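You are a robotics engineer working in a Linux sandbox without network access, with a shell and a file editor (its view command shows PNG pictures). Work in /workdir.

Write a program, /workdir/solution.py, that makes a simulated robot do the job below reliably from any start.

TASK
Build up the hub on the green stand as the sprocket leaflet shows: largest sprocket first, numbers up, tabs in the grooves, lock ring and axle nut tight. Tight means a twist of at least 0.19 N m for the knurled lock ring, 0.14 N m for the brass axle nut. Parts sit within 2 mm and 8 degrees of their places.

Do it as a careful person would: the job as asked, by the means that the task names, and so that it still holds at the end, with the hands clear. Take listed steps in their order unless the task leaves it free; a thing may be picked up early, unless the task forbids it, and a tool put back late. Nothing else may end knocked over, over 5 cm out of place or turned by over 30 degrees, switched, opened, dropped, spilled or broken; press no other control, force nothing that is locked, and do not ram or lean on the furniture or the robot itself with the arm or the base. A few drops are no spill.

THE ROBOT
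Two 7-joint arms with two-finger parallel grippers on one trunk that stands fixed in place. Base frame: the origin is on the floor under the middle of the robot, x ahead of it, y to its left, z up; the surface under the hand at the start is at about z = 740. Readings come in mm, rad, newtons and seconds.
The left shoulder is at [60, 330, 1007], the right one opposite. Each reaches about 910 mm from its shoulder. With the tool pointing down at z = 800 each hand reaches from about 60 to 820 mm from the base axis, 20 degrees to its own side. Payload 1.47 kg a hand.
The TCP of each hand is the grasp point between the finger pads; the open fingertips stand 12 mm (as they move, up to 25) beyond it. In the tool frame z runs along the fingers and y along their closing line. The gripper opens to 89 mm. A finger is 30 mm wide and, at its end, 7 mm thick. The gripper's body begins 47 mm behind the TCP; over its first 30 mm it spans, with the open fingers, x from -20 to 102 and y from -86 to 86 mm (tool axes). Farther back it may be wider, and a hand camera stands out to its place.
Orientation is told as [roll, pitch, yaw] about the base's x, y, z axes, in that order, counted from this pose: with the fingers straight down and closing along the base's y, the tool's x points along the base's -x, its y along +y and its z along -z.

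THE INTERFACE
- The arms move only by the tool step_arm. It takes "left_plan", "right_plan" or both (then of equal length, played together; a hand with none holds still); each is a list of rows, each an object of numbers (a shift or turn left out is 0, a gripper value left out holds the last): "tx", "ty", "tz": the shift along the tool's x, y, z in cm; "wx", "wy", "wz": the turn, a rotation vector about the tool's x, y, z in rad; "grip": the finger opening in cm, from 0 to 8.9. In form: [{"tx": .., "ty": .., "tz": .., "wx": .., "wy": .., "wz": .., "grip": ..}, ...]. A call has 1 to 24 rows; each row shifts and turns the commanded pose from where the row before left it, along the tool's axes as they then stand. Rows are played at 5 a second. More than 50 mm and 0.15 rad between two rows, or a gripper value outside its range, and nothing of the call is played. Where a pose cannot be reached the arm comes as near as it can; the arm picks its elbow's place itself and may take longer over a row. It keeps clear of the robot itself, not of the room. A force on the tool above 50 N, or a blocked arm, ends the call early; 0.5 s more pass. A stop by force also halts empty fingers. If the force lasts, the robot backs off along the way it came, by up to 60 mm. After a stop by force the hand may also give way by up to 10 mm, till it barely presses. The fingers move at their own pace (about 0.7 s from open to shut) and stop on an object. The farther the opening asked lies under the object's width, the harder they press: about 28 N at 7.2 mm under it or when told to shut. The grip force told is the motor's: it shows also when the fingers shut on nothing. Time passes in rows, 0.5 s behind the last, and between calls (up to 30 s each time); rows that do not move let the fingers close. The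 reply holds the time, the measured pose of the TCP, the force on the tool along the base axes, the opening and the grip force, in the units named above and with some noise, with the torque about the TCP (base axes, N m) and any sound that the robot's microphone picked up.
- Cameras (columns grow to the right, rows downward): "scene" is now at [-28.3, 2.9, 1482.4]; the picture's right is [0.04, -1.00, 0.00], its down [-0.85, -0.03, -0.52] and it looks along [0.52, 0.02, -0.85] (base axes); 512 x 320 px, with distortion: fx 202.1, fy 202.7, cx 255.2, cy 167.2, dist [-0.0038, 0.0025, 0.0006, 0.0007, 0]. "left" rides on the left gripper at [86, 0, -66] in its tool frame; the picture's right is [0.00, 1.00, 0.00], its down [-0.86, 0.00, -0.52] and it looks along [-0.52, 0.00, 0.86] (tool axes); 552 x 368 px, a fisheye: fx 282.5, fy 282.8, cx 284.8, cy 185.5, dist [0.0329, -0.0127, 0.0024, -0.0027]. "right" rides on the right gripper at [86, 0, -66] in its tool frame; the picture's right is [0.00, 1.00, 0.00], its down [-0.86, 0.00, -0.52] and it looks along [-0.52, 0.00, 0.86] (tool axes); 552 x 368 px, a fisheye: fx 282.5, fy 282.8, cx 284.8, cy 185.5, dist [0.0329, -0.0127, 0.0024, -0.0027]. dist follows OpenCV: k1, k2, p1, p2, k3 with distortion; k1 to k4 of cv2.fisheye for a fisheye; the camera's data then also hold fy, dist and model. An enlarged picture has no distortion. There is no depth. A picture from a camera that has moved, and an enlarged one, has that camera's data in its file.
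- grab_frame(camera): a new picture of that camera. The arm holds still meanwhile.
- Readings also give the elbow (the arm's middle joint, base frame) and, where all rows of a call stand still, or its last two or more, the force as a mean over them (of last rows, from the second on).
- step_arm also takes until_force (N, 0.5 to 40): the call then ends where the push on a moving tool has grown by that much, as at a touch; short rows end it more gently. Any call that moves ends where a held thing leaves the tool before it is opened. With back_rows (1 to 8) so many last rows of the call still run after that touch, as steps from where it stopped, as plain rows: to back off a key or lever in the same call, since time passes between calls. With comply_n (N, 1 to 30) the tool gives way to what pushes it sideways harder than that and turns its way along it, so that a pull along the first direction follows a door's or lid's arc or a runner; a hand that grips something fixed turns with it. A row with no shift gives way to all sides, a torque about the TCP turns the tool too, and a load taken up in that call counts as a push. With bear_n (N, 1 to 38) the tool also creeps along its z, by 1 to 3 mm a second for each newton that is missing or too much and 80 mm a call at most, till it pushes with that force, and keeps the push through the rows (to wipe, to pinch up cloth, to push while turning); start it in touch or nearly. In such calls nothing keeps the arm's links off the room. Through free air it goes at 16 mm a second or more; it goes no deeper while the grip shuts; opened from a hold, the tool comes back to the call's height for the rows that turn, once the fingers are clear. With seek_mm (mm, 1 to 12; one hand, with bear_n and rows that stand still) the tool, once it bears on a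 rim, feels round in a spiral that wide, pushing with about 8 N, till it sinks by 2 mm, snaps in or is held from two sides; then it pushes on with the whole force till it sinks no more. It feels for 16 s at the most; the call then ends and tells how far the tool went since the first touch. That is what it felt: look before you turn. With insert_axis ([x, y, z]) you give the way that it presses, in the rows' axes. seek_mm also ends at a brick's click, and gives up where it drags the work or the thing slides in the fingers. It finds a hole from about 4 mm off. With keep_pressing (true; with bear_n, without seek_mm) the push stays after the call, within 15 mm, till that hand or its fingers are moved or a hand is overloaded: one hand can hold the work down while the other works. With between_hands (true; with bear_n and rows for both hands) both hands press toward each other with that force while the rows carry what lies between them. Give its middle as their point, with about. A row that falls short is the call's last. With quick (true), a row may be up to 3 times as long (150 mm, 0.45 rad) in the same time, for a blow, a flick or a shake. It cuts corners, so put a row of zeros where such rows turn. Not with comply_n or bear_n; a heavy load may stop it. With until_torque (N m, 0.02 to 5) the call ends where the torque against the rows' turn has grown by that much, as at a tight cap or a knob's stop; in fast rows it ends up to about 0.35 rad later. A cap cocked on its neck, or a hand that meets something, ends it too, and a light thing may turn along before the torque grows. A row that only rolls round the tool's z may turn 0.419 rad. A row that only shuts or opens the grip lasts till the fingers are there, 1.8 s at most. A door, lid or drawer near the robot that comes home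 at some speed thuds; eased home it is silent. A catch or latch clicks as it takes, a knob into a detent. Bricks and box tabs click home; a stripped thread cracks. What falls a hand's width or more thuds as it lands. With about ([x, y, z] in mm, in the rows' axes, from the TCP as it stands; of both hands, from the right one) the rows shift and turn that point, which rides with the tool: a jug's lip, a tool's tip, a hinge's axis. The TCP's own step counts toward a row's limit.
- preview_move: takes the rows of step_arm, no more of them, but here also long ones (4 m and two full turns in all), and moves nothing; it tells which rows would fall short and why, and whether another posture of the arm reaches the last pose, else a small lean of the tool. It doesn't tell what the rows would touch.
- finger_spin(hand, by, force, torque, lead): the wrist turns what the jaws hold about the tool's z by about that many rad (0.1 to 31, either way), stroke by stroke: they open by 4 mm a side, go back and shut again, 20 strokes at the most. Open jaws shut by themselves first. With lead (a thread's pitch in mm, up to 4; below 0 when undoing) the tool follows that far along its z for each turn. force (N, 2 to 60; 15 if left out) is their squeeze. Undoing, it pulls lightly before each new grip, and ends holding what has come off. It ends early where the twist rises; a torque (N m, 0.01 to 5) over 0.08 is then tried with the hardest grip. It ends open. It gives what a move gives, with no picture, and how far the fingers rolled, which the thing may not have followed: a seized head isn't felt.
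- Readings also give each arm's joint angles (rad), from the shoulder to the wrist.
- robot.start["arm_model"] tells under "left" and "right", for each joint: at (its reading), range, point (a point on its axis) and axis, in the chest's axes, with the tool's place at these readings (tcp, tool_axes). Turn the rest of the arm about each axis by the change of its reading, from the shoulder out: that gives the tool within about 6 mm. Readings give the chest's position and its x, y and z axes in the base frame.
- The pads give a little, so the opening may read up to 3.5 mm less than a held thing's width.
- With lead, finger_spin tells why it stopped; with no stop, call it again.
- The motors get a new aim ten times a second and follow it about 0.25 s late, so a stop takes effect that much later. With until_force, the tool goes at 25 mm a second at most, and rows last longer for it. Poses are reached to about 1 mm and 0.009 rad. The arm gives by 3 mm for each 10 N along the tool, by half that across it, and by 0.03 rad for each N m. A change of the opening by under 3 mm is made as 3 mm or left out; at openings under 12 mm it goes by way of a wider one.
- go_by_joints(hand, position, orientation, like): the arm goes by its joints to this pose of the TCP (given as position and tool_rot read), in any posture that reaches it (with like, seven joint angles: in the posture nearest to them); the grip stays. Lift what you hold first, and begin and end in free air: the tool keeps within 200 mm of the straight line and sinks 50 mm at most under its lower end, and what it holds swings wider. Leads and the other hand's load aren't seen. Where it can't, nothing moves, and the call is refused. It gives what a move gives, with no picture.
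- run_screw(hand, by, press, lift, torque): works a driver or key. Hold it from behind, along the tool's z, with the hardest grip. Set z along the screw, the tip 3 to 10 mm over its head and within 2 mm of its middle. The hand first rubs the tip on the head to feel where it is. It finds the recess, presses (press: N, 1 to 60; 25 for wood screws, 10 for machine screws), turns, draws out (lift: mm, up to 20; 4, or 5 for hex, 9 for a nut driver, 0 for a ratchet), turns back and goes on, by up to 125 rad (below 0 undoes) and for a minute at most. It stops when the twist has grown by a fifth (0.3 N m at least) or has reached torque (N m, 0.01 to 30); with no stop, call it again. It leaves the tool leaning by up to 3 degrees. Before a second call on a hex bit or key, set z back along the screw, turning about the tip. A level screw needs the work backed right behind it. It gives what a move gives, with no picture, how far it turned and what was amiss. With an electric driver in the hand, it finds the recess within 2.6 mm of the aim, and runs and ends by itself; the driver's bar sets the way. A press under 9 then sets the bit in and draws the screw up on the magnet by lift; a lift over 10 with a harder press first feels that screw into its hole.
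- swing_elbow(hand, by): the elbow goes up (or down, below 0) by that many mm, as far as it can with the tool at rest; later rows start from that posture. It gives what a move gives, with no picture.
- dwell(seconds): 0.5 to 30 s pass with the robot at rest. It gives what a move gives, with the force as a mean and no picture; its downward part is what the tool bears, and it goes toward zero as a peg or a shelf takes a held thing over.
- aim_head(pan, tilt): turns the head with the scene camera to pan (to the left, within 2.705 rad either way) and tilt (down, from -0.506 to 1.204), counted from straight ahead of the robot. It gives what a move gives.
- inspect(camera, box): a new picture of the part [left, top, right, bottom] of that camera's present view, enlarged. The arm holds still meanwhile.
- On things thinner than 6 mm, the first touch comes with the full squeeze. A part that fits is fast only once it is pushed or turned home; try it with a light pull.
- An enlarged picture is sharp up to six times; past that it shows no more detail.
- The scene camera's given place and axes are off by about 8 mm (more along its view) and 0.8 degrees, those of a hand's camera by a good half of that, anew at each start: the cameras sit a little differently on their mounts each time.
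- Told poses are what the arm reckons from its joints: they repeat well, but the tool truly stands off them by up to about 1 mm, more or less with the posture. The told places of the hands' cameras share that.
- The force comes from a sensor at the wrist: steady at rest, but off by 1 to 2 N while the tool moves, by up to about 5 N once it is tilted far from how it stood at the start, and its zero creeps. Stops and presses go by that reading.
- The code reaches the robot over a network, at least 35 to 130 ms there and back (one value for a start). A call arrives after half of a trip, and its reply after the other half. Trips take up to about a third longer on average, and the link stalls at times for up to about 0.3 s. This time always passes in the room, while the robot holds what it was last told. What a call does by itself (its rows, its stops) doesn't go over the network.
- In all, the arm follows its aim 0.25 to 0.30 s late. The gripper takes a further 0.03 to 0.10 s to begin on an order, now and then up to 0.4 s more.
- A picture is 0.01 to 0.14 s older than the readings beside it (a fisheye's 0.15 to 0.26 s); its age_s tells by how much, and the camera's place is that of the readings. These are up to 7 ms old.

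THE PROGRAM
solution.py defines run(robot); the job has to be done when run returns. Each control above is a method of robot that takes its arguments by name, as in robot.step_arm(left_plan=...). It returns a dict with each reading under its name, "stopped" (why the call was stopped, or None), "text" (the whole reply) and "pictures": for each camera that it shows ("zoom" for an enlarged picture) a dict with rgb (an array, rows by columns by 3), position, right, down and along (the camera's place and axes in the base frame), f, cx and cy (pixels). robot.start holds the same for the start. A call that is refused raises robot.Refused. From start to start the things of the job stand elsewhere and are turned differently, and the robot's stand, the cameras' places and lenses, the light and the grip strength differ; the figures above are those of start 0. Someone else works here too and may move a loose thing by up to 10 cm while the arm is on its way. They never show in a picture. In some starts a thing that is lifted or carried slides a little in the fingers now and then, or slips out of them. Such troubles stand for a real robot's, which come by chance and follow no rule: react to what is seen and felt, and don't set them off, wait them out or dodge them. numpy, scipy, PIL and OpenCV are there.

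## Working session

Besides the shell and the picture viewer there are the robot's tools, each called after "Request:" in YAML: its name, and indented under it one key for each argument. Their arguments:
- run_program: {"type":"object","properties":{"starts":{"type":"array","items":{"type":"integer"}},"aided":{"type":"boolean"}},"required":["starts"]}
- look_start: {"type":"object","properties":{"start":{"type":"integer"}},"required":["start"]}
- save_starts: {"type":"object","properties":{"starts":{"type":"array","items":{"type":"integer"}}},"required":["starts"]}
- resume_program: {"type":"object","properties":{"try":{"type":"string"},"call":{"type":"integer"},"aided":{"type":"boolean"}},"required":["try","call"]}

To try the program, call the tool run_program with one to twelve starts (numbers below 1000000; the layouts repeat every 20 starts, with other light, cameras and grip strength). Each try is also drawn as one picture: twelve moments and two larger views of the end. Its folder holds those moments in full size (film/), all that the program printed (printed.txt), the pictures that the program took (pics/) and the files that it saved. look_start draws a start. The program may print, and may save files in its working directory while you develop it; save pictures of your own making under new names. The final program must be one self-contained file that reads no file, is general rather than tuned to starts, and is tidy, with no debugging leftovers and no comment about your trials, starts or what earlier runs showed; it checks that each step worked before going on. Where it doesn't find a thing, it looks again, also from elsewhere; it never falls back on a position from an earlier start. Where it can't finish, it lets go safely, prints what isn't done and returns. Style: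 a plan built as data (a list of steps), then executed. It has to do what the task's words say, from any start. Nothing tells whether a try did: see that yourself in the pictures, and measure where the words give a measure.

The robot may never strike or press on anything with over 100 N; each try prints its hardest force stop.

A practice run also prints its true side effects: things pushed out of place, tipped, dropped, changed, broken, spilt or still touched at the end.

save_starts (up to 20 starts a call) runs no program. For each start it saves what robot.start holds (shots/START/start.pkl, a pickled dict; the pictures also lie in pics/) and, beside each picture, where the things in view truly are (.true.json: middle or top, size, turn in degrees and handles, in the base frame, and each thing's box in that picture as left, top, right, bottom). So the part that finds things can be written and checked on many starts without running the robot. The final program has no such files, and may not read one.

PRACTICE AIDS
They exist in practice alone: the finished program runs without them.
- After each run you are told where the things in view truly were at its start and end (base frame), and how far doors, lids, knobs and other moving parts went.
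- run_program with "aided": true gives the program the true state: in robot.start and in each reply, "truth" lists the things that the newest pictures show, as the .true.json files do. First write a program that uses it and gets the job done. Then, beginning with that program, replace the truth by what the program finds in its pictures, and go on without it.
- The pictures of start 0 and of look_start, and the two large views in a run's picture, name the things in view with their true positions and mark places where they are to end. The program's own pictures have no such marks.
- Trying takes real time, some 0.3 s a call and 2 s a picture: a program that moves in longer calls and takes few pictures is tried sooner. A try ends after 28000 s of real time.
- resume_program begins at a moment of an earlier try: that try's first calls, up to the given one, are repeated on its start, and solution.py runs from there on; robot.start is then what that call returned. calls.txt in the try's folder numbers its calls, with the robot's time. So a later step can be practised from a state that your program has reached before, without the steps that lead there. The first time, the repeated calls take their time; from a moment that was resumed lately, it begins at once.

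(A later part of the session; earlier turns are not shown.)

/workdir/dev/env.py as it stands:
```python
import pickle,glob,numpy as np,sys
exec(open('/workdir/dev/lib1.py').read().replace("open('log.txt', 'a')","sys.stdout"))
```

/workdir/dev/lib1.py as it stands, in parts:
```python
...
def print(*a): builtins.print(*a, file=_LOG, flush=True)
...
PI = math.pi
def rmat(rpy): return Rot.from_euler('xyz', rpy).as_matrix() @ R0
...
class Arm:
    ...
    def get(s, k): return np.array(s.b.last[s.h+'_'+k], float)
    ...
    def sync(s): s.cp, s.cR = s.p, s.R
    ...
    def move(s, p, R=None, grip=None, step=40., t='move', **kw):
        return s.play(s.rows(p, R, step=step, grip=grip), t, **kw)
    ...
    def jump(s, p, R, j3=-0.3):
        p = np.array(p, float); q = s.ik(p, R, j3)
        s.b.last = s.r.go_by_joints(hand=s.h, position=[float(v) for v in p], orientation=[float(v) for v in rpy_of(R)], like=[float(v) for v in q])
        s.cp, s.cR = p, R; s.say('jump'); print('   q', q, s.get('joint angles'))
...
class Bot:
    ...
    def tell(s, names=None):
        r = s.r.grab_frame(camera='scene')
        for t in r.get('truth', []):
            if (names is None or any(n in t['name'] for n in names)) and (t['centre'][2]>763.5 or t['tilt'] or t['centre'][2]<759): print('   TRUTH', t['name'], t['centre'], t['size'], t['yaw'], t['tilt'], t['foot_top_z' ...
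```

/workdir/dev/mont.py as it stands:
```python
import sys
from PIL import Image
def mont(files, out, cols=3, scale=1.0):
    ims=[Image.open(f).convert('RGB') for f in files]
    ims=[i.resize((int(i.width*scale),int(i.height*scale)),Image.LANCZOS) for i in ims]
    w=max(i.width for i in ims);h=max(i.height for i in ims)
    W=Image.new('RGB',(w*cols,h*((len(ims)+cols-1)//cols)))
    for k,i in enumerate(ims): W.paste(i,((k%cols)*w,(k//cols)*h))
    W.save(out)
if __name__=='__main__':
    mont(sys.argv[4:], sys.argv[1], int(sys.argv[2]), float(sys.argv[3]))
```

View /tmp/a.png

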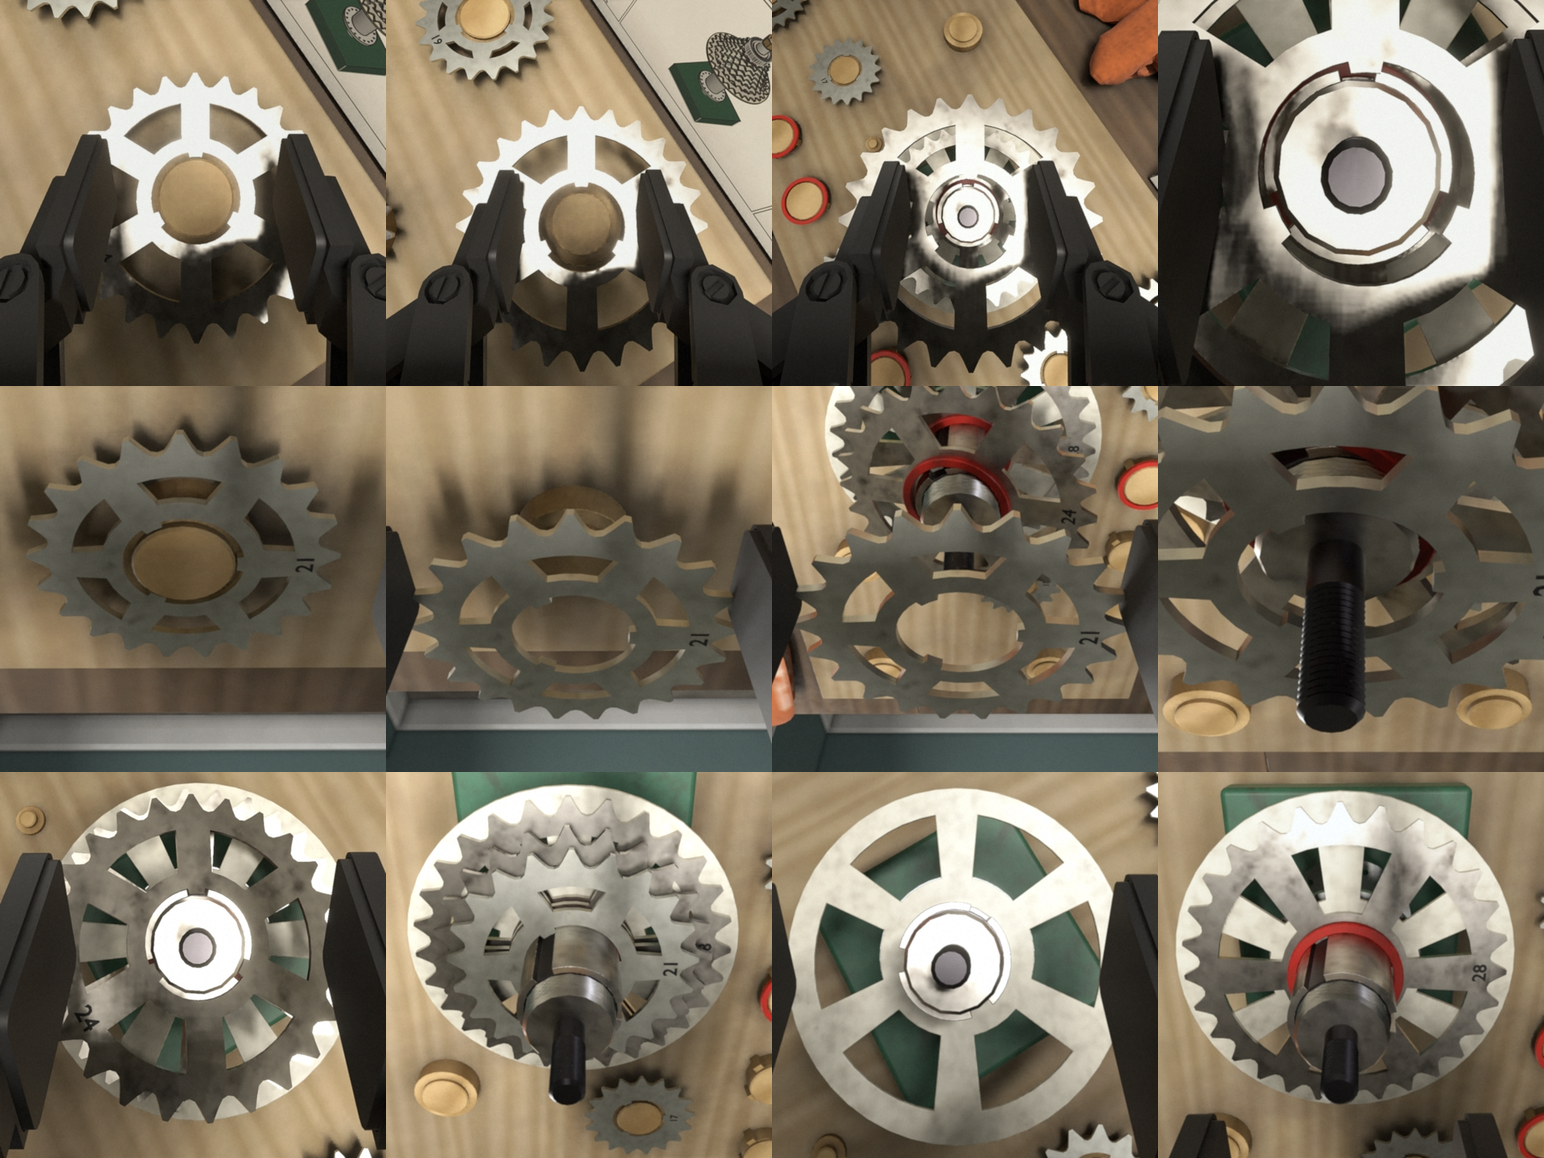

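```bash
cd /workdir; cat > dev/e14.py <<'EOF'
def run(robot):
    b = Bot(robot); A = b.Rt
    A.cp=np.array([432.3,-44.56,909.82]); R_=rmat((0,PI/4,np.radians(-120))); A.cR=R_
    o=np.array([435.1,-39.7,890])-A.cp; H=np.array([435.1,-39.7,0])
    def tr(dx,dy,dyaw=0,F=7):
        Q=Rot.from_euler('z',dyaw,degrees=True).as_matrix(); Rm=Q@R_; P=H+[dx,dy,0]-Q@o
        A.move(P+[0,0,880],Rm,step=4); F0=A.F
        out=[]
        for z in (877.5,876.5,875.5,874.5,873.5):
            A.move(P+[0,0,z],step=0.5); e=A.p-P; out.append(f'({e[0]+dx:.1f},{e[1]+dy:.1f},{e[2]-2:.1f}|{(A.F-F0)[2]:.1f})')
            if (A.F-F0)[2]>F: break
        print('  ',dx,dy,dyaw,'IN ' if e[2]<875.2 else 'no ',*out)
        A.move(P+[0,0,880])
    for d in (0,-0.5,-1,-1.5,-2,-2.5,0.5,1): tr(d,0)
    b.tell(['four'])
    for d in (-0.5,-1,-1.5,0.5,1,1.5): tr(-0.8,d)
    b.tell(['four'])
    for d in (-1,-2,-3,-4,1,2,3,4): tr(-0.8,0,d)
    b.tell(['four'])
EOF
cat dev/lib1.py dev/e14.py > solution.py
```

```text
(no output)
```

Request:
resume_program:
  try: "runs/016_start0"
  call: 125
  aided: true

```text
start 0: the program ran to its end; ended at 310 s after 149 calls; force stops 0; side effects: cs is still touched; picture: runs/017_start0/film.png
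truly, at the start (base frame, mm): spoke guard middle [518.0, 270.0, 762.0], turned -90.0 degrees; twenty-eight-tooth sprocket middle [522.0, 120.0, 762.0], turned -90.0 degrees; spacer ring middle [302.0, 181.0, 760.0], turned -90.0 degrees; twenty-four-tooth sprocket middle [525.0, -340.0, 762.0], turned -90.0 degrees; spacer ring middle [308.0, 111.0, 760.0], turned -90.0 degrees; twenty-one-tooth sprocket middle [360.0, 265.0, 762.0], turned -90.0 degrees; spacer ring middle [308.0, 41.0, 760.0], turned -90.0 degrees; nineteen-tooth sprocket middle [535.0, -210.0, 762.0], turned -90.0 degrees; spacer ring middle [308.0, -123.0, 760.0], turned -90.0 degrees; seventeen-tooth sprocket middle [395.0, 139.0, 762.0], turned -90.0 degrees; spacer ring middle [315.0, -191.0, 760.0], turned -90.0 degrees; fifteen-tooth sprocket middle [435.0, -191.0, 762.0], turned -90.0 degrees; spacer ring middle [318.0, -259.0, 760.0], turned -90.0 degrees; thirteen-tooth sprocket middle [312.0, -41.0, 762.0], turned -90.0 degrees; spacer ring middle [330.0, -327.0, 760.0], turned -90.0 degrees; twelve-tooth sprocket middle [418.0, -286.0, 762.0], turned -90.0 degrees
truly, at the end (base frame, mm): spoke guard middle [435.0, -40.0, 838.0], turned -89.0 degrees; twenty-eight-tooth sprocket middle [435.0, -40.0, 840.0], turned -89.0 degrees; spacer ring middle [435.0, -41.0, 842.0], turned -90.0 degrees; twenty-four-tooth sprocket middle [435.0, -40.0, 861.0], turned -87.0 degrees; spacer ring middle [308.0, 111.0, 760.0], turned -90.0 degrees; twenty-one-tooth sprocket middle [360.0, 265.0, 762.0], turned -90.0 degrees; spacer ring middle [308.0, 41.0, 760.0], turned -90.0 degrees; nineteen-tooth sprocket middle [535.0, -210.0, 762.0], turned -90.0 degrees; spacer ring middle [308.0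, -123.0, 760.0], turned -90.0 degrees; seventeen-tooth sprocket middle [395.0, 139.0, 762.0], turned -90.0 degrees; spacer ring middle [315.0, -191.0, 760.0], turned -90.0 degrees; fifteen-tooth sprocket middle [435.0, -191.0, 762.0], turned -90.0 degrees; spacer ring middle [318.0, -259.0, 760.0], turned -90.0 degrees; thirteen-tooth sprocket middle [312.0, -41.0, 762.0], turned -90.0 degrees; spacer ring middle [330.0, -327.0, 760.0], turned -90.0 degrees; twelve-tooth sprocket middle [418.0, -286.0, 762.0], turned -90.0 degrees
```

```bash
cd /workdir; D=$(ls -d runs/* | tail -1); grep -E "^  " $D/log.txt | cut -c1-200
```

```text
   0 0 0 no  (0.5,-0.2,876.3|0.4) (0.5,-0.2,875.7|2.1) (0.5,-0.2,875.6|5.8) (0.5,-0.2,875.6|7.7)
   -0.5 0 0 no  (0.6,0.1,875.6|0.9) (0.7,0.1,875.6|3.7) (0.6,0.1,875.6|4.8) (0.6,0.1,875.4|8.8)
   -1 0 0 IN  (-0.6,-0.1,874.5|0.1) (-0.4,0.1,873.1|0.1) (-0.2,0.1,872.0|0.0) (-0.4,0.2,870.9|0.1) (-0.2,0.3,869.9|0.1)
   -1.5 0 0 IN  (-1.1,-0.3,875.5|4.6) (-0.9,-0.3,875.1|5.4) (-0.6,0.2,870.5|-0.9) (-0.4,0.1,870.6|0.0) (-0.5,0.2,869.1|0.0)
   -2 0 0 IN  (-0.7,0.4,873.1|0.5) (-0.8,0.3,873.0|1.0) (-0.8,0.3,870.5|-0.2) (-0.8,0.3,869.5|0.1) (-0.9,0.2,868.6|0.8)
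   -2.5 0 0 IN  (-1.2,0.3,874.4|2.6) (-1.1,0.1,872.0|1.0) (-0.9,0.4,869.7|0.2) (-0.9,0.3,869.5|1.5) (-1.2,-0.0,867.5|0.2)
   0.5 0 0 IN  (-0.2,-0.2,870.9|0.7) (-0.4,0.1,870.0|1.4) (-0.1,-0.0,868.3|1.3) (-0.1,-0.0,868.0|1.6) (-0.5,-0.0,866.6|0.9)
   1 0 0 IN  (-0.4,0.4,869.3|1.5) (-0.4,0.4,869.2|1.4) (-0.2,-0.2,868.0|0.6) (-0.1,0.4,865.9|0.6) (-0.1,0.4,865.9|1.2)
   TRUTH twenty-four-tooth sprocket [435.0, -40.0, 872.0] [102.0, 102.0, 2.0] -90.0 1 [869.0, 874.0]
   -0.8 -0.5 0 IN  (-0.3,-0.2,869.7|1.3) (-0.1,-0.2,869.2|1.1) (-0.1,-0.1,867.6|1.3) (-0.1,-0.1,866.2|1.0) (-0.1,-0.0,865.7|1.1)
   -0.8 -1 0 IN  (-0.2,-0.1,868.8|1.8) (-0.1,-0.3,867.7|1.8) (-0.2,-0.1,867.0|1.7) (-0.4,-0.1,865.6|1.5) (-0.3,-0.2,864.3|1.6)
   -0.8 -1.5 0 IN  (-0.1,-0.1,868.1|1.7) (-0.1,-0.1,867.2|1.5) (-0.3,-0.5,865.6|1.7) (-0.1,-0.6,865.2|1.6) (0.0,-0.4,863.7|1.8)
   -0.8 0.5 0 IN  (-0.2,0.5,866.5|0.3) (-0.3,0.6,865.1|0.3) (-0.2,0.5,863.8|0.5) (-0.2,0.5,862.9|0.8) (-0.2,0.7,861.5|0.3)
   -0.8 1 0 IN  (-0.2,0.4,865.4|0.3) (-0.4,0.5,864.4|0.4) (-0.1,0.6,863.1|0.6) (-0.2,0.7,861.9|0.2) (-0.4,0.4,860.6|-0.2)
   -0.8 1.5 0 IN  (-0.3,0.6,865.1|0.4) (-0.2,0.7,863.8|0.5) (-0.3,0.7,862.7|0.6) (-0.3,0.5,861.4|0.3) (-0.3,0.6,860.0|-0.7)
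   TRUTH twenty-four-tooth sprocket [435.0, -40.0, 868.0] [102.0, 102.0, 2.0] -90.0 1 [866.0, 869.0]
   -0.8 0 -1 IN  (-0.1,0.0,864.9|-0.1) (0.1,-0.2,863.4|0.1) (-0.0,-0.2,862.2|-0.1) (-0.1,0.0,861.2|0.0) (-0.0,-0.2,860.1|-0.2)
   -0.8 0 -2 IN  (0.1,-0.1,863.3|0.1) (0.1,0.1,862.0|0.2) (-0.0,0.2,861.1|0.0) (-0.1,-0.0,859.7|0.5) (-0.0,0.2,859.1|0.2)
   -0.8 0 -3 IN  (-0.2,0.0,862.8|0.3) (-0.4,0.1,861.6|0.1) (-0.3,0.0,861.1|1.2) (-0.4,0.0,858.8|0.1) (-0.1,0.2,857.6|0.8)
   -0.8 0 -4 IN  (-0.4,-0.2,863.5|6.9) (-0.5,-0.2,863.4|7.8)
   -0.8 0 1 IN  (0.0,-0.3,861.0|-0.5) (0.0,-0.4,859.9|-0.3) (0.0,-0.3,858.8|-0.2) (0.1,-0.1,857.8|-0.2) (-0.1,0.0,856.3|-0.1)
   -0.8 0 2 IN  (-0.2,-0.0,860.6|0.0) (0.0,-0.0,859.2|0.1) (-0.1,-0.0,858.3|0.3) (-0.1,0.3,857.1|0.3) (-0.2,0.2,855.9|0.4)
   -0.8 0 3 IN  (-0.2,0.1,860.5|2.5) (-0.2,-0.0,859.3|3.6) (-0.5,-0.2,858.2|3.9) (-0.3,0.2,856.1|1.4) (-0.3,0.2,856.1|3.7)
   -0.8 0 4 IN  (-0.2,-0.4,860.3|3.8) (-0.2,-0.4,860.2|7.5)
   TRUTH twenty-four-tooth sprocket [435.0, -40.0, 861.0] [102.0, 102.0, 2.0] -87.0 1 [859.0, 863.0]
```

```bash
cd /workdir; for d in runs/*; do echo $d $(stat -c %y $d/solution.py | cut -c12-19) $(stat -c %y $d/film.png | cut -c12-19) $(stat -c %y $d/calls.txt | cut -c12-19) $(tail -1 $d/calls.txt); done; ls -l --time-style=full-iso runs/016_start0/*.pkl | cut -c30-100 | sort -k2 | head -40; ls -l --time-style=full-iso dev/e1*.py | cut -c30-100; nproc; uptime
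```

```text
runs/002_start1
runs/003_start0 02:17:55 00:00:00 00:00:00 11 6.2 s grab_frame
runs/004_start0 02:20:12 00:00:00 00:00:00 38 38.8 s inspect
runs/005_start0 02:23:09 00:00:00 00:00:00 14 21.7 s step_arm
runs/006_start0 02:24:22 00:00:00 00:00:00 61 63.3 s preview_move
runs/007_start0 02:27:55 00:00:00 00:00:00 28 31.9 s inspect
runs/008_start0 02:30:34 00:00:00 00:00:00 56 65.4 s grab_frame
runs/009_start0 02:34:14 00:00:00 00:00:00 65 86.5 s grab_frame
runs/010_start14 02:38:33 00:00:00 00:00:00 6 8.0 s step_arm
runs/010_start3 02:38:33 00:00:00 00:00:00 6 8.2 s step_arm
runs/010_start9 02:38:33 00:00:00 00:00:00 6 7.8 s step_arm
runs/011_start14 02:39:30 00:00:00 00:00:00 71 74.4 s step_arm
runs/011_start3 02:39:30 00:00:00 00:00:00 71 80.9 s step_arm
runs/012_start0 02:42:13 00:00:00 00:00:00 43 71.4 s step_arm
runs/013_start0 02:47:12 00:00:00 00:00:00 75 72.2 s step_arm
runs/014_start0 02:49:33 00:00:00 00:00:00 94 126.0 s grab_frame
runs/015_start0 02:54:44 00:00:00 00:00:00 161 162.3 s step_arm
runs/016_start0 03:03:44 00:00:00 00:00:00 187 225.4 s grab_frame
runs/017_start0 03:12:23 00:00:00 00:00:00 274 310.3 s grab_frame
11 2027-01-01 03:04:58.762501274 +0000 runs/016_start0/p0_pre.pkl
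11 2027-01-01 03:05:12.897239914 +0000 runs/016_start0/p0_up.pkl
11 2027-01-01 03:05:22.702301177 +0000 runs/016_start0/p0_hov.pkl
11 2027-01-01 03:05:26.658964437 +0000 runs/016_start0/p0_thr.pkl
11 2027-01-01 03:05:48.920031920 +0000 runs/016_start0/p0_done.pkl
11 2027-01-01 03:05:52.854185524 +0000 runs/016_start0/p1_pre.pkl
11 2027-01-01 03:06:06.084088866 +0000 runs/016_start0/p1_up.pkl
11 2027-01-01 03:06:14.775091513 +0000 runs/016_start0/p1_hov.pkl
11 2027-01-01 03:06:19.107977992 +0000 runs/016_start0/p1_thr.pkl
11 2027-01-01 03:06:49.728351611 +0000 runs/016_start0/p1_done.pkl
11 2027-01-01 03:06:54.249588447 +0000 runs/016_start0/p2_pre.pkl
11 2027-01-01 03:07:10.931748009 +0000 runs/016_start0/p2_up.pkl
11 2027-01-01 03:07:19.458085557 +0000 runs/016_start0/p2_hov.pkl
11 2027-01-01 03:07:23.395793684 +0000 runs/016_start0/p2_thr.pkl
11 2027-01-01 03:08:00.910149406 +0000 runs/016_start0/p2_done.pkl
11 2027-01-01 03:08:08.464887480 +0000 runs/016_start0/p3_pre.pkl
11 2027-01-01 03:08:24.209643881 +0000 runs/016_start0/p3_up.pkl
11 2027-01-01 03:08:34.428626230 +0000 runs/016_start0/p3_hov.pkl
11 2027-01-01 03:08:38.944356218 +0000 runs/016_start0/p3_thr.pkl
11 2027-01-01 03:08:59.161287341 +0000 runs/016_start0/p3_done.pkl
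11 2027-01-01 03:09:05.360304665 +0000 runs/016_start0/p4_pre.pkl
11 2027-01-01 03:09:21.316953308 +0000 runs/016_start0/p4_up.pkl
11 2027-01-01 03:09:29.233723720 +0000 runs/016_start0/p4_hov.pkl
11 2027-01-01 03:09:33.037039700 +0000 runs/016_start0/p4_thr.pkl
11 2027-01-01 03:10:04.572010396 +0000 runs/016_start0/p4_done.pkl
11 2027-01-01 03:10:09.827306385 +0000 runs/016_start0/p5_pre.pkl
11 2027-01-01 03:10:28.152189852 +0000 runs/016_start0/p5_up.pkl
11 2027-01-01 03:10:37.728089991 +0000 runs/016_start0/p5_hov.pkl
11 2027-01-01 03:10:43.493480235 +0000 runs/016_start0/p5_thr.pkl
11 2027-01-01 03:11:22.970493961 +0000 runs/016_start0/p5_done.pkl
 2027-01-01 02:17:37.900958793 +0000 dev/e1.py
 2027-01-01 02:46:48.976494479 +0000 dev/e10.py
 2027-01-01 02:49:15.013001442 +0000 dev/e11.py
 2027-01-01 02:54:18.056319907 +0000 dev/e12.py
 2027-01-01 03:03:25.828151792 +0000 dev/e13.py
 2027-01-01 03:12:05.228364918 +0000 dev/e14.py
2
 03:33:49 up  1:49,  0 users,  load average: 0.06, 0.01, 0.00stat: cannot statx 'runs/002_start1/solution.py': No such file or directory
stat: cannot statx 'runs/002_start1/film.png': No such file or directory
stat: cannot statx 'runs/002_start1/calls.txt': No such file or directory
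tail: cannot open 'runs/002_start1/calls.txt' for reading: No such file or directory
```

```bash
cd /workdir; cat > dev/e15.py <<'EOF'
def run(robot):
    b = Bot(robot); L, R = b.L, b.Rt
    f=open('err.txt','w')
    L.jump([435,200,1000],rmat((0,0,PI/2)))
    def go(row,n=24,**kw):
        p,Q=L.p,L.R; b.last=robot.step_arm(left_plan=[dict(row)]*n,**kw)
        builtins.print(row,n,(Q.T@(L.p-p)).round(1), Rot.from_matrix(Q.T@L.R).as_rotvec().round(4), b.last['text'][:150].replace('\n',' | ') if kw else '', file=f, flush=True)
    for v in (0.004,0.014,0.016,0.034,0.044,0.046,0.104,-0.004,-0.014,-0.016,-0.034,-0.044,-0.046,-0.104): go({'tx':v})
    for v in (0.0004,0.0006,0.0014,0.0044,-0.0004,-0.0006,-0.0014,-0.0044): go({'wz':v})
    L.sync(); L.move(L.p, rmat((0,PI/4,2.1)))
    for k in range(4): go({'tx':-0.0354,'tz':0.0354},20); go({'tx':0.708,'tz':-0.708},1)
    for k in range(10): go({'tx':-0.0354,'tz':0.0354},2)
EOF
cat dev/lib1.py dev/e15.py > solution.py
```

```text
(no output)
```

Request:
run_program:
  starts: [0]
  aided: true

```text
start 0: the program ran to its end; ended at 153 s after 42 calls; force stops 0; side effects: none; picture: runs/018_start0/film.png
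truly, at the start (base frame, mm): spoke guard middle [518.0, 270.0, 762.0], turned -90.0 degrees; twenty-eight-tooth sprocket middle [522.0, 120.0, 762.0], turned -90.0 degrees; spacer ring middle [302.0, 181.0, 760.0], turned -90.0 degrees; twenty-four-tooth sprocket middle [525.0, -340.0, 762.0], turned -90.0 degrees; spacer ring middle [308.0, 111.0, 760.0], turned -90.0 degrees; twenty-one-tooth sprocket middle [360.0, 265.0, 762.0], turned -90.0 degrees; spacer ring middle [308.0, 41.0, 760.0], turned -90.0 degrees; nineteen-tooth sprocket middle [535.0, -210.0, 762.0], turned -90.0 degrees; spacer ring middle [308.0, -123.0, 760.0], turned -90.0 degrees; seventeen-tooth sprocket middle [395.0, 139.0, 762.0], turned -90.0 degrees; spacer ring middle [315.0, -191.0, 760.0], turned -90.0 degrees; fifteen-tooth sprocket middle [435.0, -191.0, 762.0], turned -90.0 degrees; spacer ring middle [318.0, -259.0, 760.0], turned -90.0 degrees; thirteen-tooth sprocket middle [312.0, -41.0, 762.0], turned -90.0 degrees; spacer ring middle [330.0, -327.0, 760.0], turned -90.0 degrees; twelve-tooth sprocket middle [418.0, -286.0, 762.0], turned -90.0 degrees
truly, at the end (base frame, mm): spoke guard middle [518.0, 270.0, 762.0], turned -90.0 degrees; twenty-eight-tooth sprocket middle [522.0, 120.0, 762.0], turned -90.0 degrees; spacer ring middle [302.0, 181.0, 760.0], turned -90.0 degrees; twenty-four-tooth sprocket middle [525.0, -340.0, 762.0], turned -90.0 degrees; spacer ring middle [308.0, 111.0, 760.0], turned -90.0 degrees; twenty-one-tooth sprocket middle [360.0, 265.0, 762.0], turned -90.0 degrees; spacer ring middle [308.0, 41.0, 760.0], turned -90.0 degrees; nineteen-tooth sprocket middle [535.0, -210.0, 762.0], turned -90.0 degrees; spacer ring middle [308.0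, -123.0, 760.0], turned -90.0 degrees; seventeen-tooth sprocket middle [395.0, 139.0, 762.0], turned -90.0 degrees; spacer ring middle [315.0, -191.0, 760.0], turned -90.0 degrees; fifteen-tooth sprocket middle [435.0, -191.0, 762.0], turned -90.0 degrees; spacer ring middle [318.0, -259.0, 760.0], turned -90.0 degrees; thirteen-tooth sprocket middle [312.0, -41.0, 762.0], turned -90.0 degrees; spacer ring middle [330.0, -327.0, 760.0], turned -90.0 degrees; twelve-tooth sprocket middle [418.0, -286.0, 762.0], turned -90.0 degrees
```

```bash
cd /workdir; cat $(ls -d runs/* | tail -1)/err.txt; grep -A12 "move right t=16[3-9]" runs/017_start0/log.txt | head -24 | cut -c1-170
```

```text
{'tx': 0.004} 24 [-0.  -0.1 -0.3] [ 0.002 -0.001  0.002] 
{'tx': 0.014} 24 [ 2.2 -0.3 -0.1] [0. 0. 0.] 
{'tx': 0.016} 24 [ 4.7 -0.4  0.2] [0. 0. 0.] 
{'tx': 0.034} 24 [ 7.9  0.9 -0.1] [-0.002 -0.     0.   ] 
{'tx': 0.044} 24 [ 9.  -0.4 -0. ] [ 0.002  0.    -0.   ] 
{'tx': 0.046} 24 [12.1 -0.6 -0.2] [-0.002 -0.     0.   ] 
{'tx': 0.104} 24 [24.6  0.7  0.1] [0. 0. 0.] 
{'tx': -0.004} 24 [-0.1  0.  -0.1] [0. 0. 0.] 
{'tx': -0.014} 24 [-3.4 -0.3 -0.3] [0. 0. 0.] 
{'tx': -0.016} 24 [-3.8  0.6  0.2] [0. 0. 0.] 
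{'tx': -0.034} 24 [-7.5 -0.7  0. ] [0. 0. 0.] 
{'tx': -0.044} 24 [-10.1  -0.3   0.4] [ 0.002  0.    -0.   ] 
{'tx': -0.046} 24 [-11.1   0.7  -0.2] [-0.002 -0.     0.   ] 
{'tx': -0.104} 24 [-24.8   0.3  -0. ] [0. 0. 0.] 
{'wz': 0.0004} 24 [ 0.2 -0.  -0.1] [ 0.002  0.    -0.   ] 
{'wz': 0.0006} 24 [0. 0. 0.] [-0.002  0.001  0.017] 
{'wz': 0.0014} 24 [0. 0. 0.] [ 0.002 -0.     0.035] 
{'wz': 0.0044} 24 [-0.  -0.1  0.1] [ 0.    -0.001  0.099] 
{'wz': -0.0004} 24 [0. 0. 0.] [0. 0. 0.] 
{'wz': -0.0006} 24 [ 0.  -0.   0.1] [-0.     0.001 -0.017] 
{'wz': -0.0014} 24 [0. 0. 0.] [-0.     0.    -0.035] 
{'wz': -0.0044} 24 [0. 0. 0.] [-0.    -0.001 -0.099] 
{'tx': -0.0354, 'tz': 0.0354} 20 [-8.3 -0.   9.1] [-0.002 -0.002  0.003] 
{'tx': 0.708, 'tz': -0.708} 1 [ 7.2  0.1 -7.7] [0. 0. 0.] 
{'tx': -0.0354, 'tz': 0.0354} 20 [-7.5 -0.1  7.5] [0. 0. 0.] 
{'tx': 0.708, 'tz': -0.708} 1 [ 6.4  0.  -6.6] [0. 0. 0.] 
{'tx': -0.0354, 'tz': 0.0354} 20 [-7.2 -0.   8. ] [0. 0. 0.] 
{'tx': 0.708, 'tz': -0.708} 1 [ 7.  -0.2 -7.1] [ 0.002  0.    -0.   ] 
{'tx': -0.0354, 'tz': 0.0354} 20 [-7.8 -0.2  7.9] [-0.002 -0.     0.   ] 
{'tx': 0.708, 'tz': -0.708} 1 [ 6.4  0.4 -6.7] [ 0.002  0.    -0.   ] 
{'tx': -0.0354, 'tz': 0.0354} 2 [-0.3 -0.3  0.9] [-0.002 -0.     0.   ] 
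{'tx': -0.0354, 'tz': 0.0354} 2 [-1.   0.3  0.7] [0. 0. 0.] 
{'tx': -0.0354, 'tz': 0.0354} 2 [-0.6 -0.   0.8] [0. 0. 0.] 
{'tx': -0.0354, 'tz': 0.0354} 2 [-0.9 -0.1  0.4] [0. 0. 0.] 
{'tx': -0.0354, 'tz': 0.0354} 2 [-0.7  0.   0.8] [0. 0. 0.] 
{'tx': -0.0354, 'tz': 0.0354} 2 [-0.8 -0.1  0.9] [0. 0. 0.] 
{'tx': -0.0354, 'tz': 0.0354} 2 [-0.7  0.   0.5] [0. 0. 0.] 
{'tx': -0.0354, 'tz': 0.0354} 2 [-0.7  0.1  1.1] [0. 0. 0.] 
{'tx': -0.0354, 'tz': 0.0354} 2 [-0.8 -0.   0.8] [0. 0. 0.] 
{'tx': -0.0354, 'tz': 0.0354} 2 [-0.7 -0.1  0.6] [0. 0. 0.] 
move right t=163.6 cmd[432.3  -44.56 899.82] p[432.9 -44.9 900.7] rot[ 0.002  0.787 -2.093] F[-0.8  0.5 -1.2] T[-0.01 -0.08 -0.04] w=46.4 gf=21.9  
move right t=165.1 cmd[432.3  -44.56 897.32] p[432.8 -44.8 898.1] rot[ 0.002  0.787 -2.093] F[-0.5  0.6 -0.8] T[-0.05 -0.04 -0.03] w=46.4 gf=21.5  
move right t=166.1 cmd[432.3  -44.56 896.32] p[432.8 -44.8 897.5] rot[ 0.001  0.789 -2.095] F[-0.5  0.9  0.9] T[-0.04 -0.02 -0.03] w=46.4 gf=21.9  
move right t=167.0 cmd[432.3  -44.56 895.32] p[432.8 -44.8 897.4] rot[ 0.     0.789 -2.095] F[-1.7 -0.2  4.6] T[-0.06  0.05 -0.01] w=46.4 gf=21.8  
move right t=168.0 cmd[432.3  -44.56 894.32] p[432.8 -44.8 897.4] rot[-0.002  0.791 -2.096] F[-2.3 -0.8  6.5] T[-0.03  0.07  0.  ] w=46.4 gf=21.7  
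   0 0 0 no  (0.5,-0.2,876.3|0.4) (0.5,-0.2,875.7|2.1) (0.5,-0.2,875.6|5.8) (0.5,-0.2,875.6|7.7)
move right t=168.8 cmd[432.3  -44.56 899.82] p[432.6 -44.8 898.7] rot[ 0.002  0.787 -2.095] F[-0.6  0.6 -1.1] T[-0.04 -0.08 -0.05] w=46.4 gf=21.7  
move right t=169.5 cmd[431.8  -44.56 899.82] p[432.7 -44.6 899.5] rot[ 0.002  0.787 -2.095] F[-0.7  0.5 -1.3] T[ 0.   -0.09 -0.05] w=46.4 gf=21.8  
move right t=171.1 cmd[431.8  -44.56 897.32] p[432.9 -44.5 897.4] rot[ 0.002  0.789 -2.093] F[-0.7  0.7 -0.4] T[-0.03 -0.07 -0.05] w=46.4 gf=21.8  
move right t=172.1 cmd[431.8  -44.56 896.32] p[433.  -44.5 897.4] rot[ 0.     0.789 -2.094] F[-1.   0.2  2.4] T[-0.02 -0.02 -0.03] w=46.4 gf=21.8  
move right t=173.0 cmd[431.8  -44.56 895.32] p[432.9 -44.5 897.4] rot[ 0.     0.791 -2.096] F[0.3 0.1 3.5] T[ 0.   -0.04 -0.04] w=46.4 gf=22.0  
move right t=174.0 cmd[431.8  -44.56 894.32] p[432.9 -44.5 897.2] rot[-0.002  0.794 -2.098] F[-0.8 -1.   7.5] T[-0.02  0.06 -0.01] w=46.4 gf=21.5  
   -0.5 0 0 no  (0.6,0.1,875.6|0.9) (0.7,0.1,875.6|3.7) (0.6,0.1,875.6|4.8) (0.6,0.1,875.4|8.8)
move right t=174.8 cmd[431.8  -44.56 899.82] p[432.6 -44.5 898.3] rot[ 0.002  0.787 -2.094] F[-0.4  0.4 -1.2] T[ 0.   -0.07 -0.01] w=46.4 gf=21.6  
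move right t=175.5 cmd[431.3  -44.56 899.82] p[431.7 -44.7 898.7] rot[ 0.001  0.789 -2.092] F[-0.4  0.6 -0.9] T[-0.05 -0.04 -0.02] w=46.4 gf=21.9  
move right t=177.1 cmd[431.3  -44.56 897.32] p[431.7 -44.7 896.3] rot[ 0.001  0.789 -2.094] F[-0.1  1.1 -0.8] T[-0.08 -0.04 -0.03] w=46.4 gf=21.5  
move right t=178.1 cmd[431.3  -44.56 896.32] p[431.9 -44.5 894.9] rot[ 0.002  0.787 -2.094] F[-0.1  0.7 -0.8] T[-0.06  0.    0.01] w=46.4 gf=21.6  
move right t=179.0 cmd[431.3  -44.56 895.32] p[432.1 -44.5 893.8] rot[ 0.002  0.787 -2.093] F[-0.3  0.6 -0.9] T[-0.05 -0.02 -0.02] w=46.4 gf=21.7  
move right t=180.0 cmd[431.3  -44.56 894.32] p[431.9 -44.4 892.7] rot[ 0.002  0.787 -2.093] F[-0.4  0.6 -0.8] T[-0.05 -0.04 -0.02] w=46.4 gf=21.8  
move right t=180.9 cmd[431.3  -44.56 893.32] p[432.1 -44.3 891.7] rot[ 0.002  0.787 -2.094] F[-0.4  0.8 -0.8] T[-0.09 -0.02 -0.02] w=46.4 gf=22.0  
```

```bash
cd /workdir; python3 dev/mont.py /tmp/a.png 3 1 runs/011_start3/left_f{60,30,0}.png runs/011_start14/right_f{89,60,30}.png; python3 - <<'EOF'
import json,pickle,glob
for s in range(20):
    st=pickle.load(open(f'/workdir/shots/{s}/start.pkl','rb'))
    j=json.load(open(glob.glob(f'/workdir/shots/{s}/**/*scene*.true.json',recursive=True)[0]))
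    th=j[list(j)[0]] if isinstance(j,dict) and not isinstance(j.get('things'),list) else j['things']
    g=[t for t in th if 'guard' in t['name']]
    print(s, g[0].get('centre',g[0].get('middle')) if g else None, st['left_position'], st['right_position'], st['chest position'], st['head pan, tilt'])
EOF
```

```text
0 [518.0, 270.0, 762.0] [447.8, 223.9, 1018.0] [422.3, -189.7, 1022.0] [0.2, 0.2, 1006.9] [0.04, 1.021]
1 [468.0, 370.0, 762.0] [406.3, 495.5, 1102.2] [463.1, 12.7, 1072.5] [0.1, -0.1, 1007.0] [0.22, 1.061]
2 [518.0, 320.0, 762.0] [393.2, 244.8, 1120.9] [446.4, -122.9, 1052.0] [0.1, -0.1, 1006.8] [-0.08, 1.026]
3 [568.0, 270.0, 762.0] [354.5, 167.2, 1119.5] [414.2, -206.3, 1024.3] [0.0, -0.0, 1006.8] [-0.056, 0.986]
4 [618.0, 370.0, 762.0] [388.4, 251.5, 1077.9] [454.5, -85.5, 1036.0] [0.0, 0.2, 1006.8] [0.103, 0.934]
5 [518.0, 220.0, 762.0] [516.9, 86.9, 1046.3] [411.0, -212.8, 1028.8] [-0.0, 0.1, 1007.1] [-0.124, 1.03]
6 [568.0, 220.0, 762.0] [376.9, 106.5, 1071.3] [404.7, -223.3, 1030.4] [0.0, 0.2, 1007.0] [-0.148, 1.005]
7 [518.0, 320.0, 762.0] [422.5, 189.4, 1082.1] [443.3, -132.8, 1018.6] [0.2, -0.0, 1007.0] [-0.059, 1.033]
8 [518.0, 370.0, 762.0] [477.8, 347.6, 1046.2] [373.9, -115.7, 1086.1] [-0.1, 0.1, 1007.1] [0.045, 1.014]
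9 [468.0, 320.0, 762.0] [328.7, 212.7, 1123.8] [375.7, -110.7, 1111.9] [0.1, 0.1, 1007.0] [0.023, 1.063]
10 [468.0, 270.0, 762.0] [441.7, 138.4, 1031.3] [428.4, -176.8, 1065.1] [-0.0, 0.1, 1007.0] [-0.054, 1.091]
11 [618.0, 320.0, 762.0] [455.0, 215.2, 1050.7] [432.0, -165.6, 1036.8] [-0.0, -0.2, 1007.1] [0.033, 0.923]
12 [618.0, 220.0, 762.0] [448.8, 112.3, 1026.9] [414.1, -337.3, 1025.2] [-0.1, 0.1, 1007.0] [-0.14, 0.942]
13 [468.0, 320.0, 762.0] [393.7, 243.3, 1084.5] [383.6, -78.4, 1067.8] [0.1, 0.1, 1007.1] [0.012, 1.059]
14 [468.0, 320.0, 762.0] [425.0, 316.3, 1048.6] [496.0, -15.5, 1041.6] [-0.1, 0.1, 1007.0] [0.134, 1.054]
15 [618.0, 270.0, 762.0] [425.8, 181.5, 1027.5] [441.1, -140.2, 1054.6] [-0.0, 0.3, 1006.9] [-0.023, 0.92]
16 [518.0, 270.0, 762.0] [343.7, 187.4, 1123.6] [371.9, -124.0, 1123.3] [-0.0, 0.2, 1007.1] [-0.136, 1.042]
17 [468.0, 270.0, 762.0] [425.3, 182.3, 1036.4] [407.4, -219.9, 1030.3] [-0.1, 0.2, 1007.0] [-0.173, 1.07]
18 [518.0, 270.0, 762.0] [372.7, 118.4, 1073.1] [414.1, -206.1, 1066.5] [0.1, 0.0, 1006.9] [-0.143, 1.023]
19 [618.0, 270.0, 762.0] [429.1, 171.4, 1030.2] [429.0, -173.5, 1015.3] [-0.1, 0.1, 1007.0] [0.0, 0.922]
```

View /tmp/a.png

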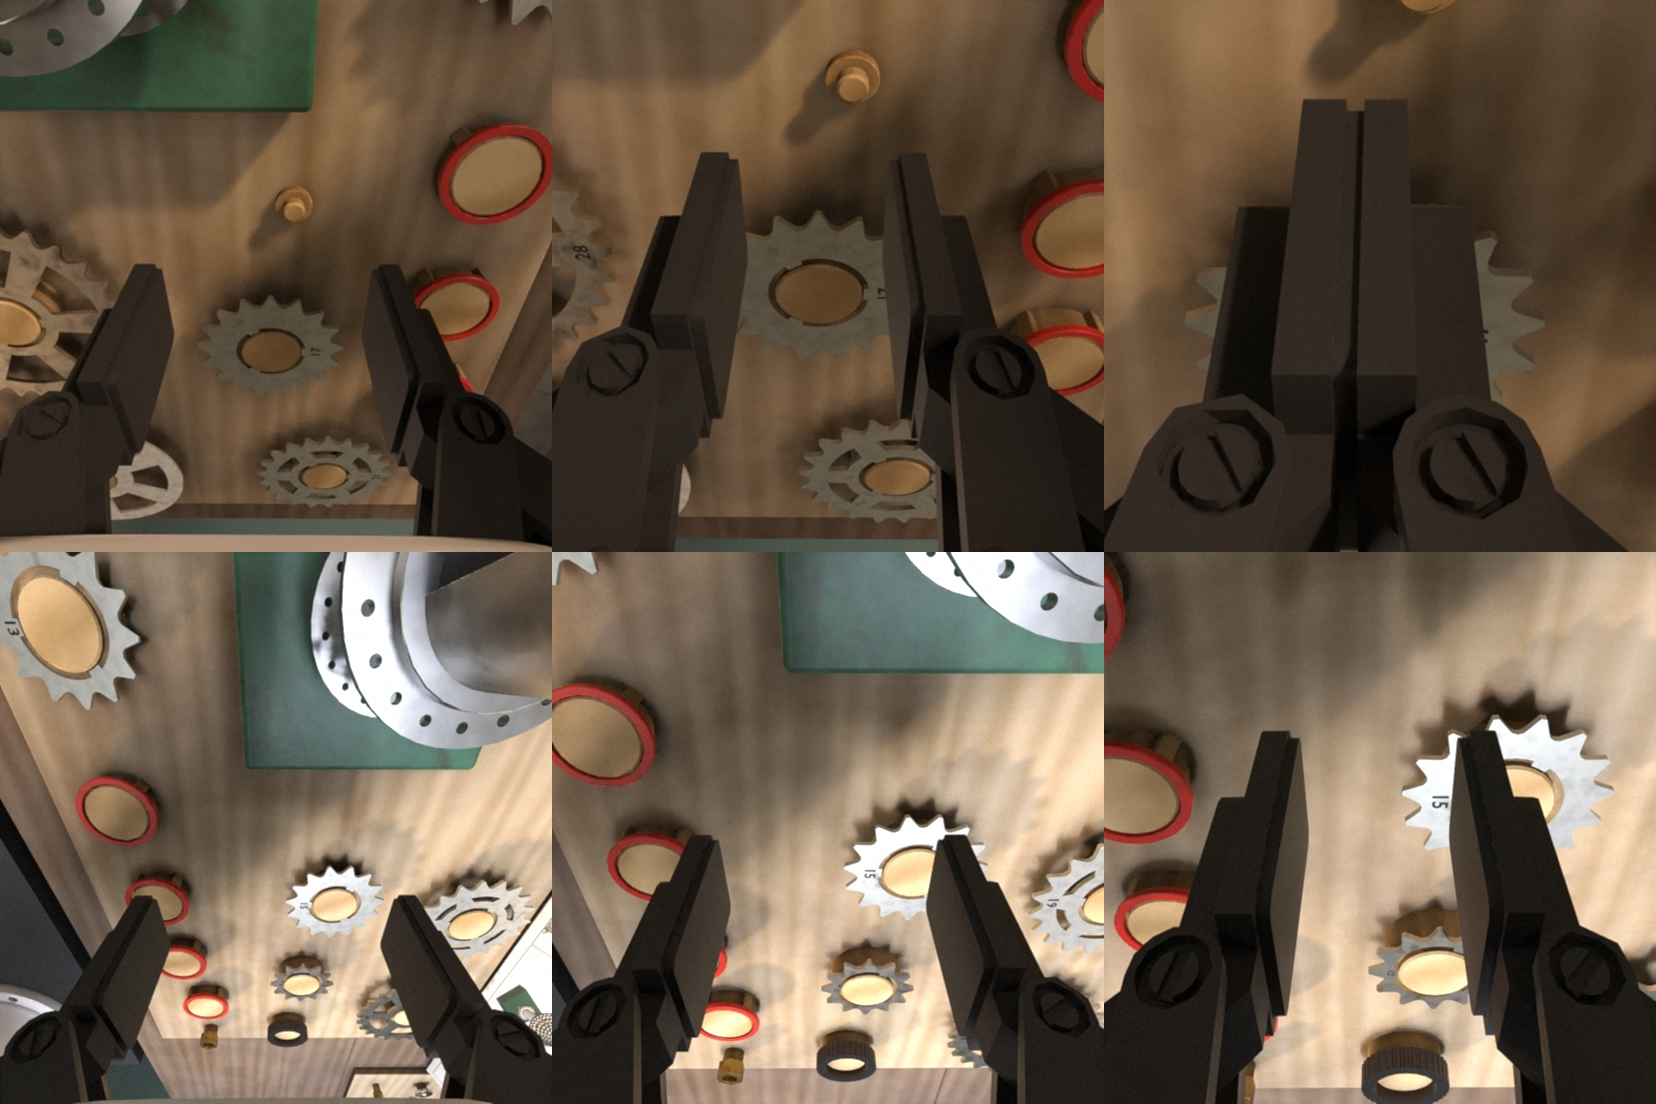

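```bash
cd /workdir; cat dev/meas.py | head -50; cat > /tmp/t.py <<'EOF'
exec(open('/workdir/dev/env.py').read())
ims=[]
for n,N in (('s12',12),('s17',17),('s28',28)):
    z=pickle.load(open(f'/workdir/runs/004_start0/{n}.pkl','rb')); print({k:v for k,v in z.items() if k not in('rgb','tcp')}, z['rgb'].shape)
    im=z['rgb']; g=im.astype(float); m=(g[...,2]>0.72*g[...,0])&(g.sum(2)>330)
    ys,xs=np.nonzero(m[40:-40,40:-40]); 
    ims.append(cv2.resize(im[40:290,150:400],None,fx=2.4,fy=2.4,interpolation=cv2.INTER_CUBIC))
cv2.imwrite('/tmp/a.png',np.hstack(ims)[...,::-1])
EOF
python3 /tmp/t.py
```

```text
import pickle, numpy as np, cv2
exec(open('dev/lib0.py').read())
def rect(z, P, half, res):
    n=int(2*half/res); g=(np.arange(n)-n/2+.5)*res
    X,Y=np.meshgrid(g,g,indexing='ij')
    W=np.stack([P[0]+X,P[1]+Y,0*X+P[2]],-1)
    uv=fproj(z,W).astype(np.float32)
    return cv2.remap(z['rgb'],uv[...,0],uv[...,1],cv2.INTER_CUBIC)
if __name__=='__main__':
  import matplotlib
{'position': array([ 419.7, -283.5,  993.3]), 'right': array([-0.002,  1.   , -0.004]), 'down': array([ 1.   ,  0.002, -0.006]), 'along': array([-0.006, -0.004, -1.   ]), 'f': 1296.6, 'cx': 284.3, 'cy': 273.5, 'age_s': 0.192} (552, 552, 3)
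{'position': array([394.2, 140.2, 992.7]), 'right': array([-0.004,  1.   , -0.004]), 'down': array([1.   , 0.004, 0.004]), 'along': array([ 0.004, -0.004, -1.   ]), 'f': 973.2, 'cx': 276.9, 'cy': 275.8, 'age_s': 0.163} (552, 552, 3)
{'position': array([522.7, 119.4, 993.9]), 'right': array([-0.003,  1.   ,  0.001]), 'down': array([1.   , 0.003, 0.001]), 'along': array([ 0.001,  0.001, -1.   ]), 'f': 624.5, 'cx': 276.7, 'cy': 279.4, 'age_s': 0.153} (552, 552, 3)
```

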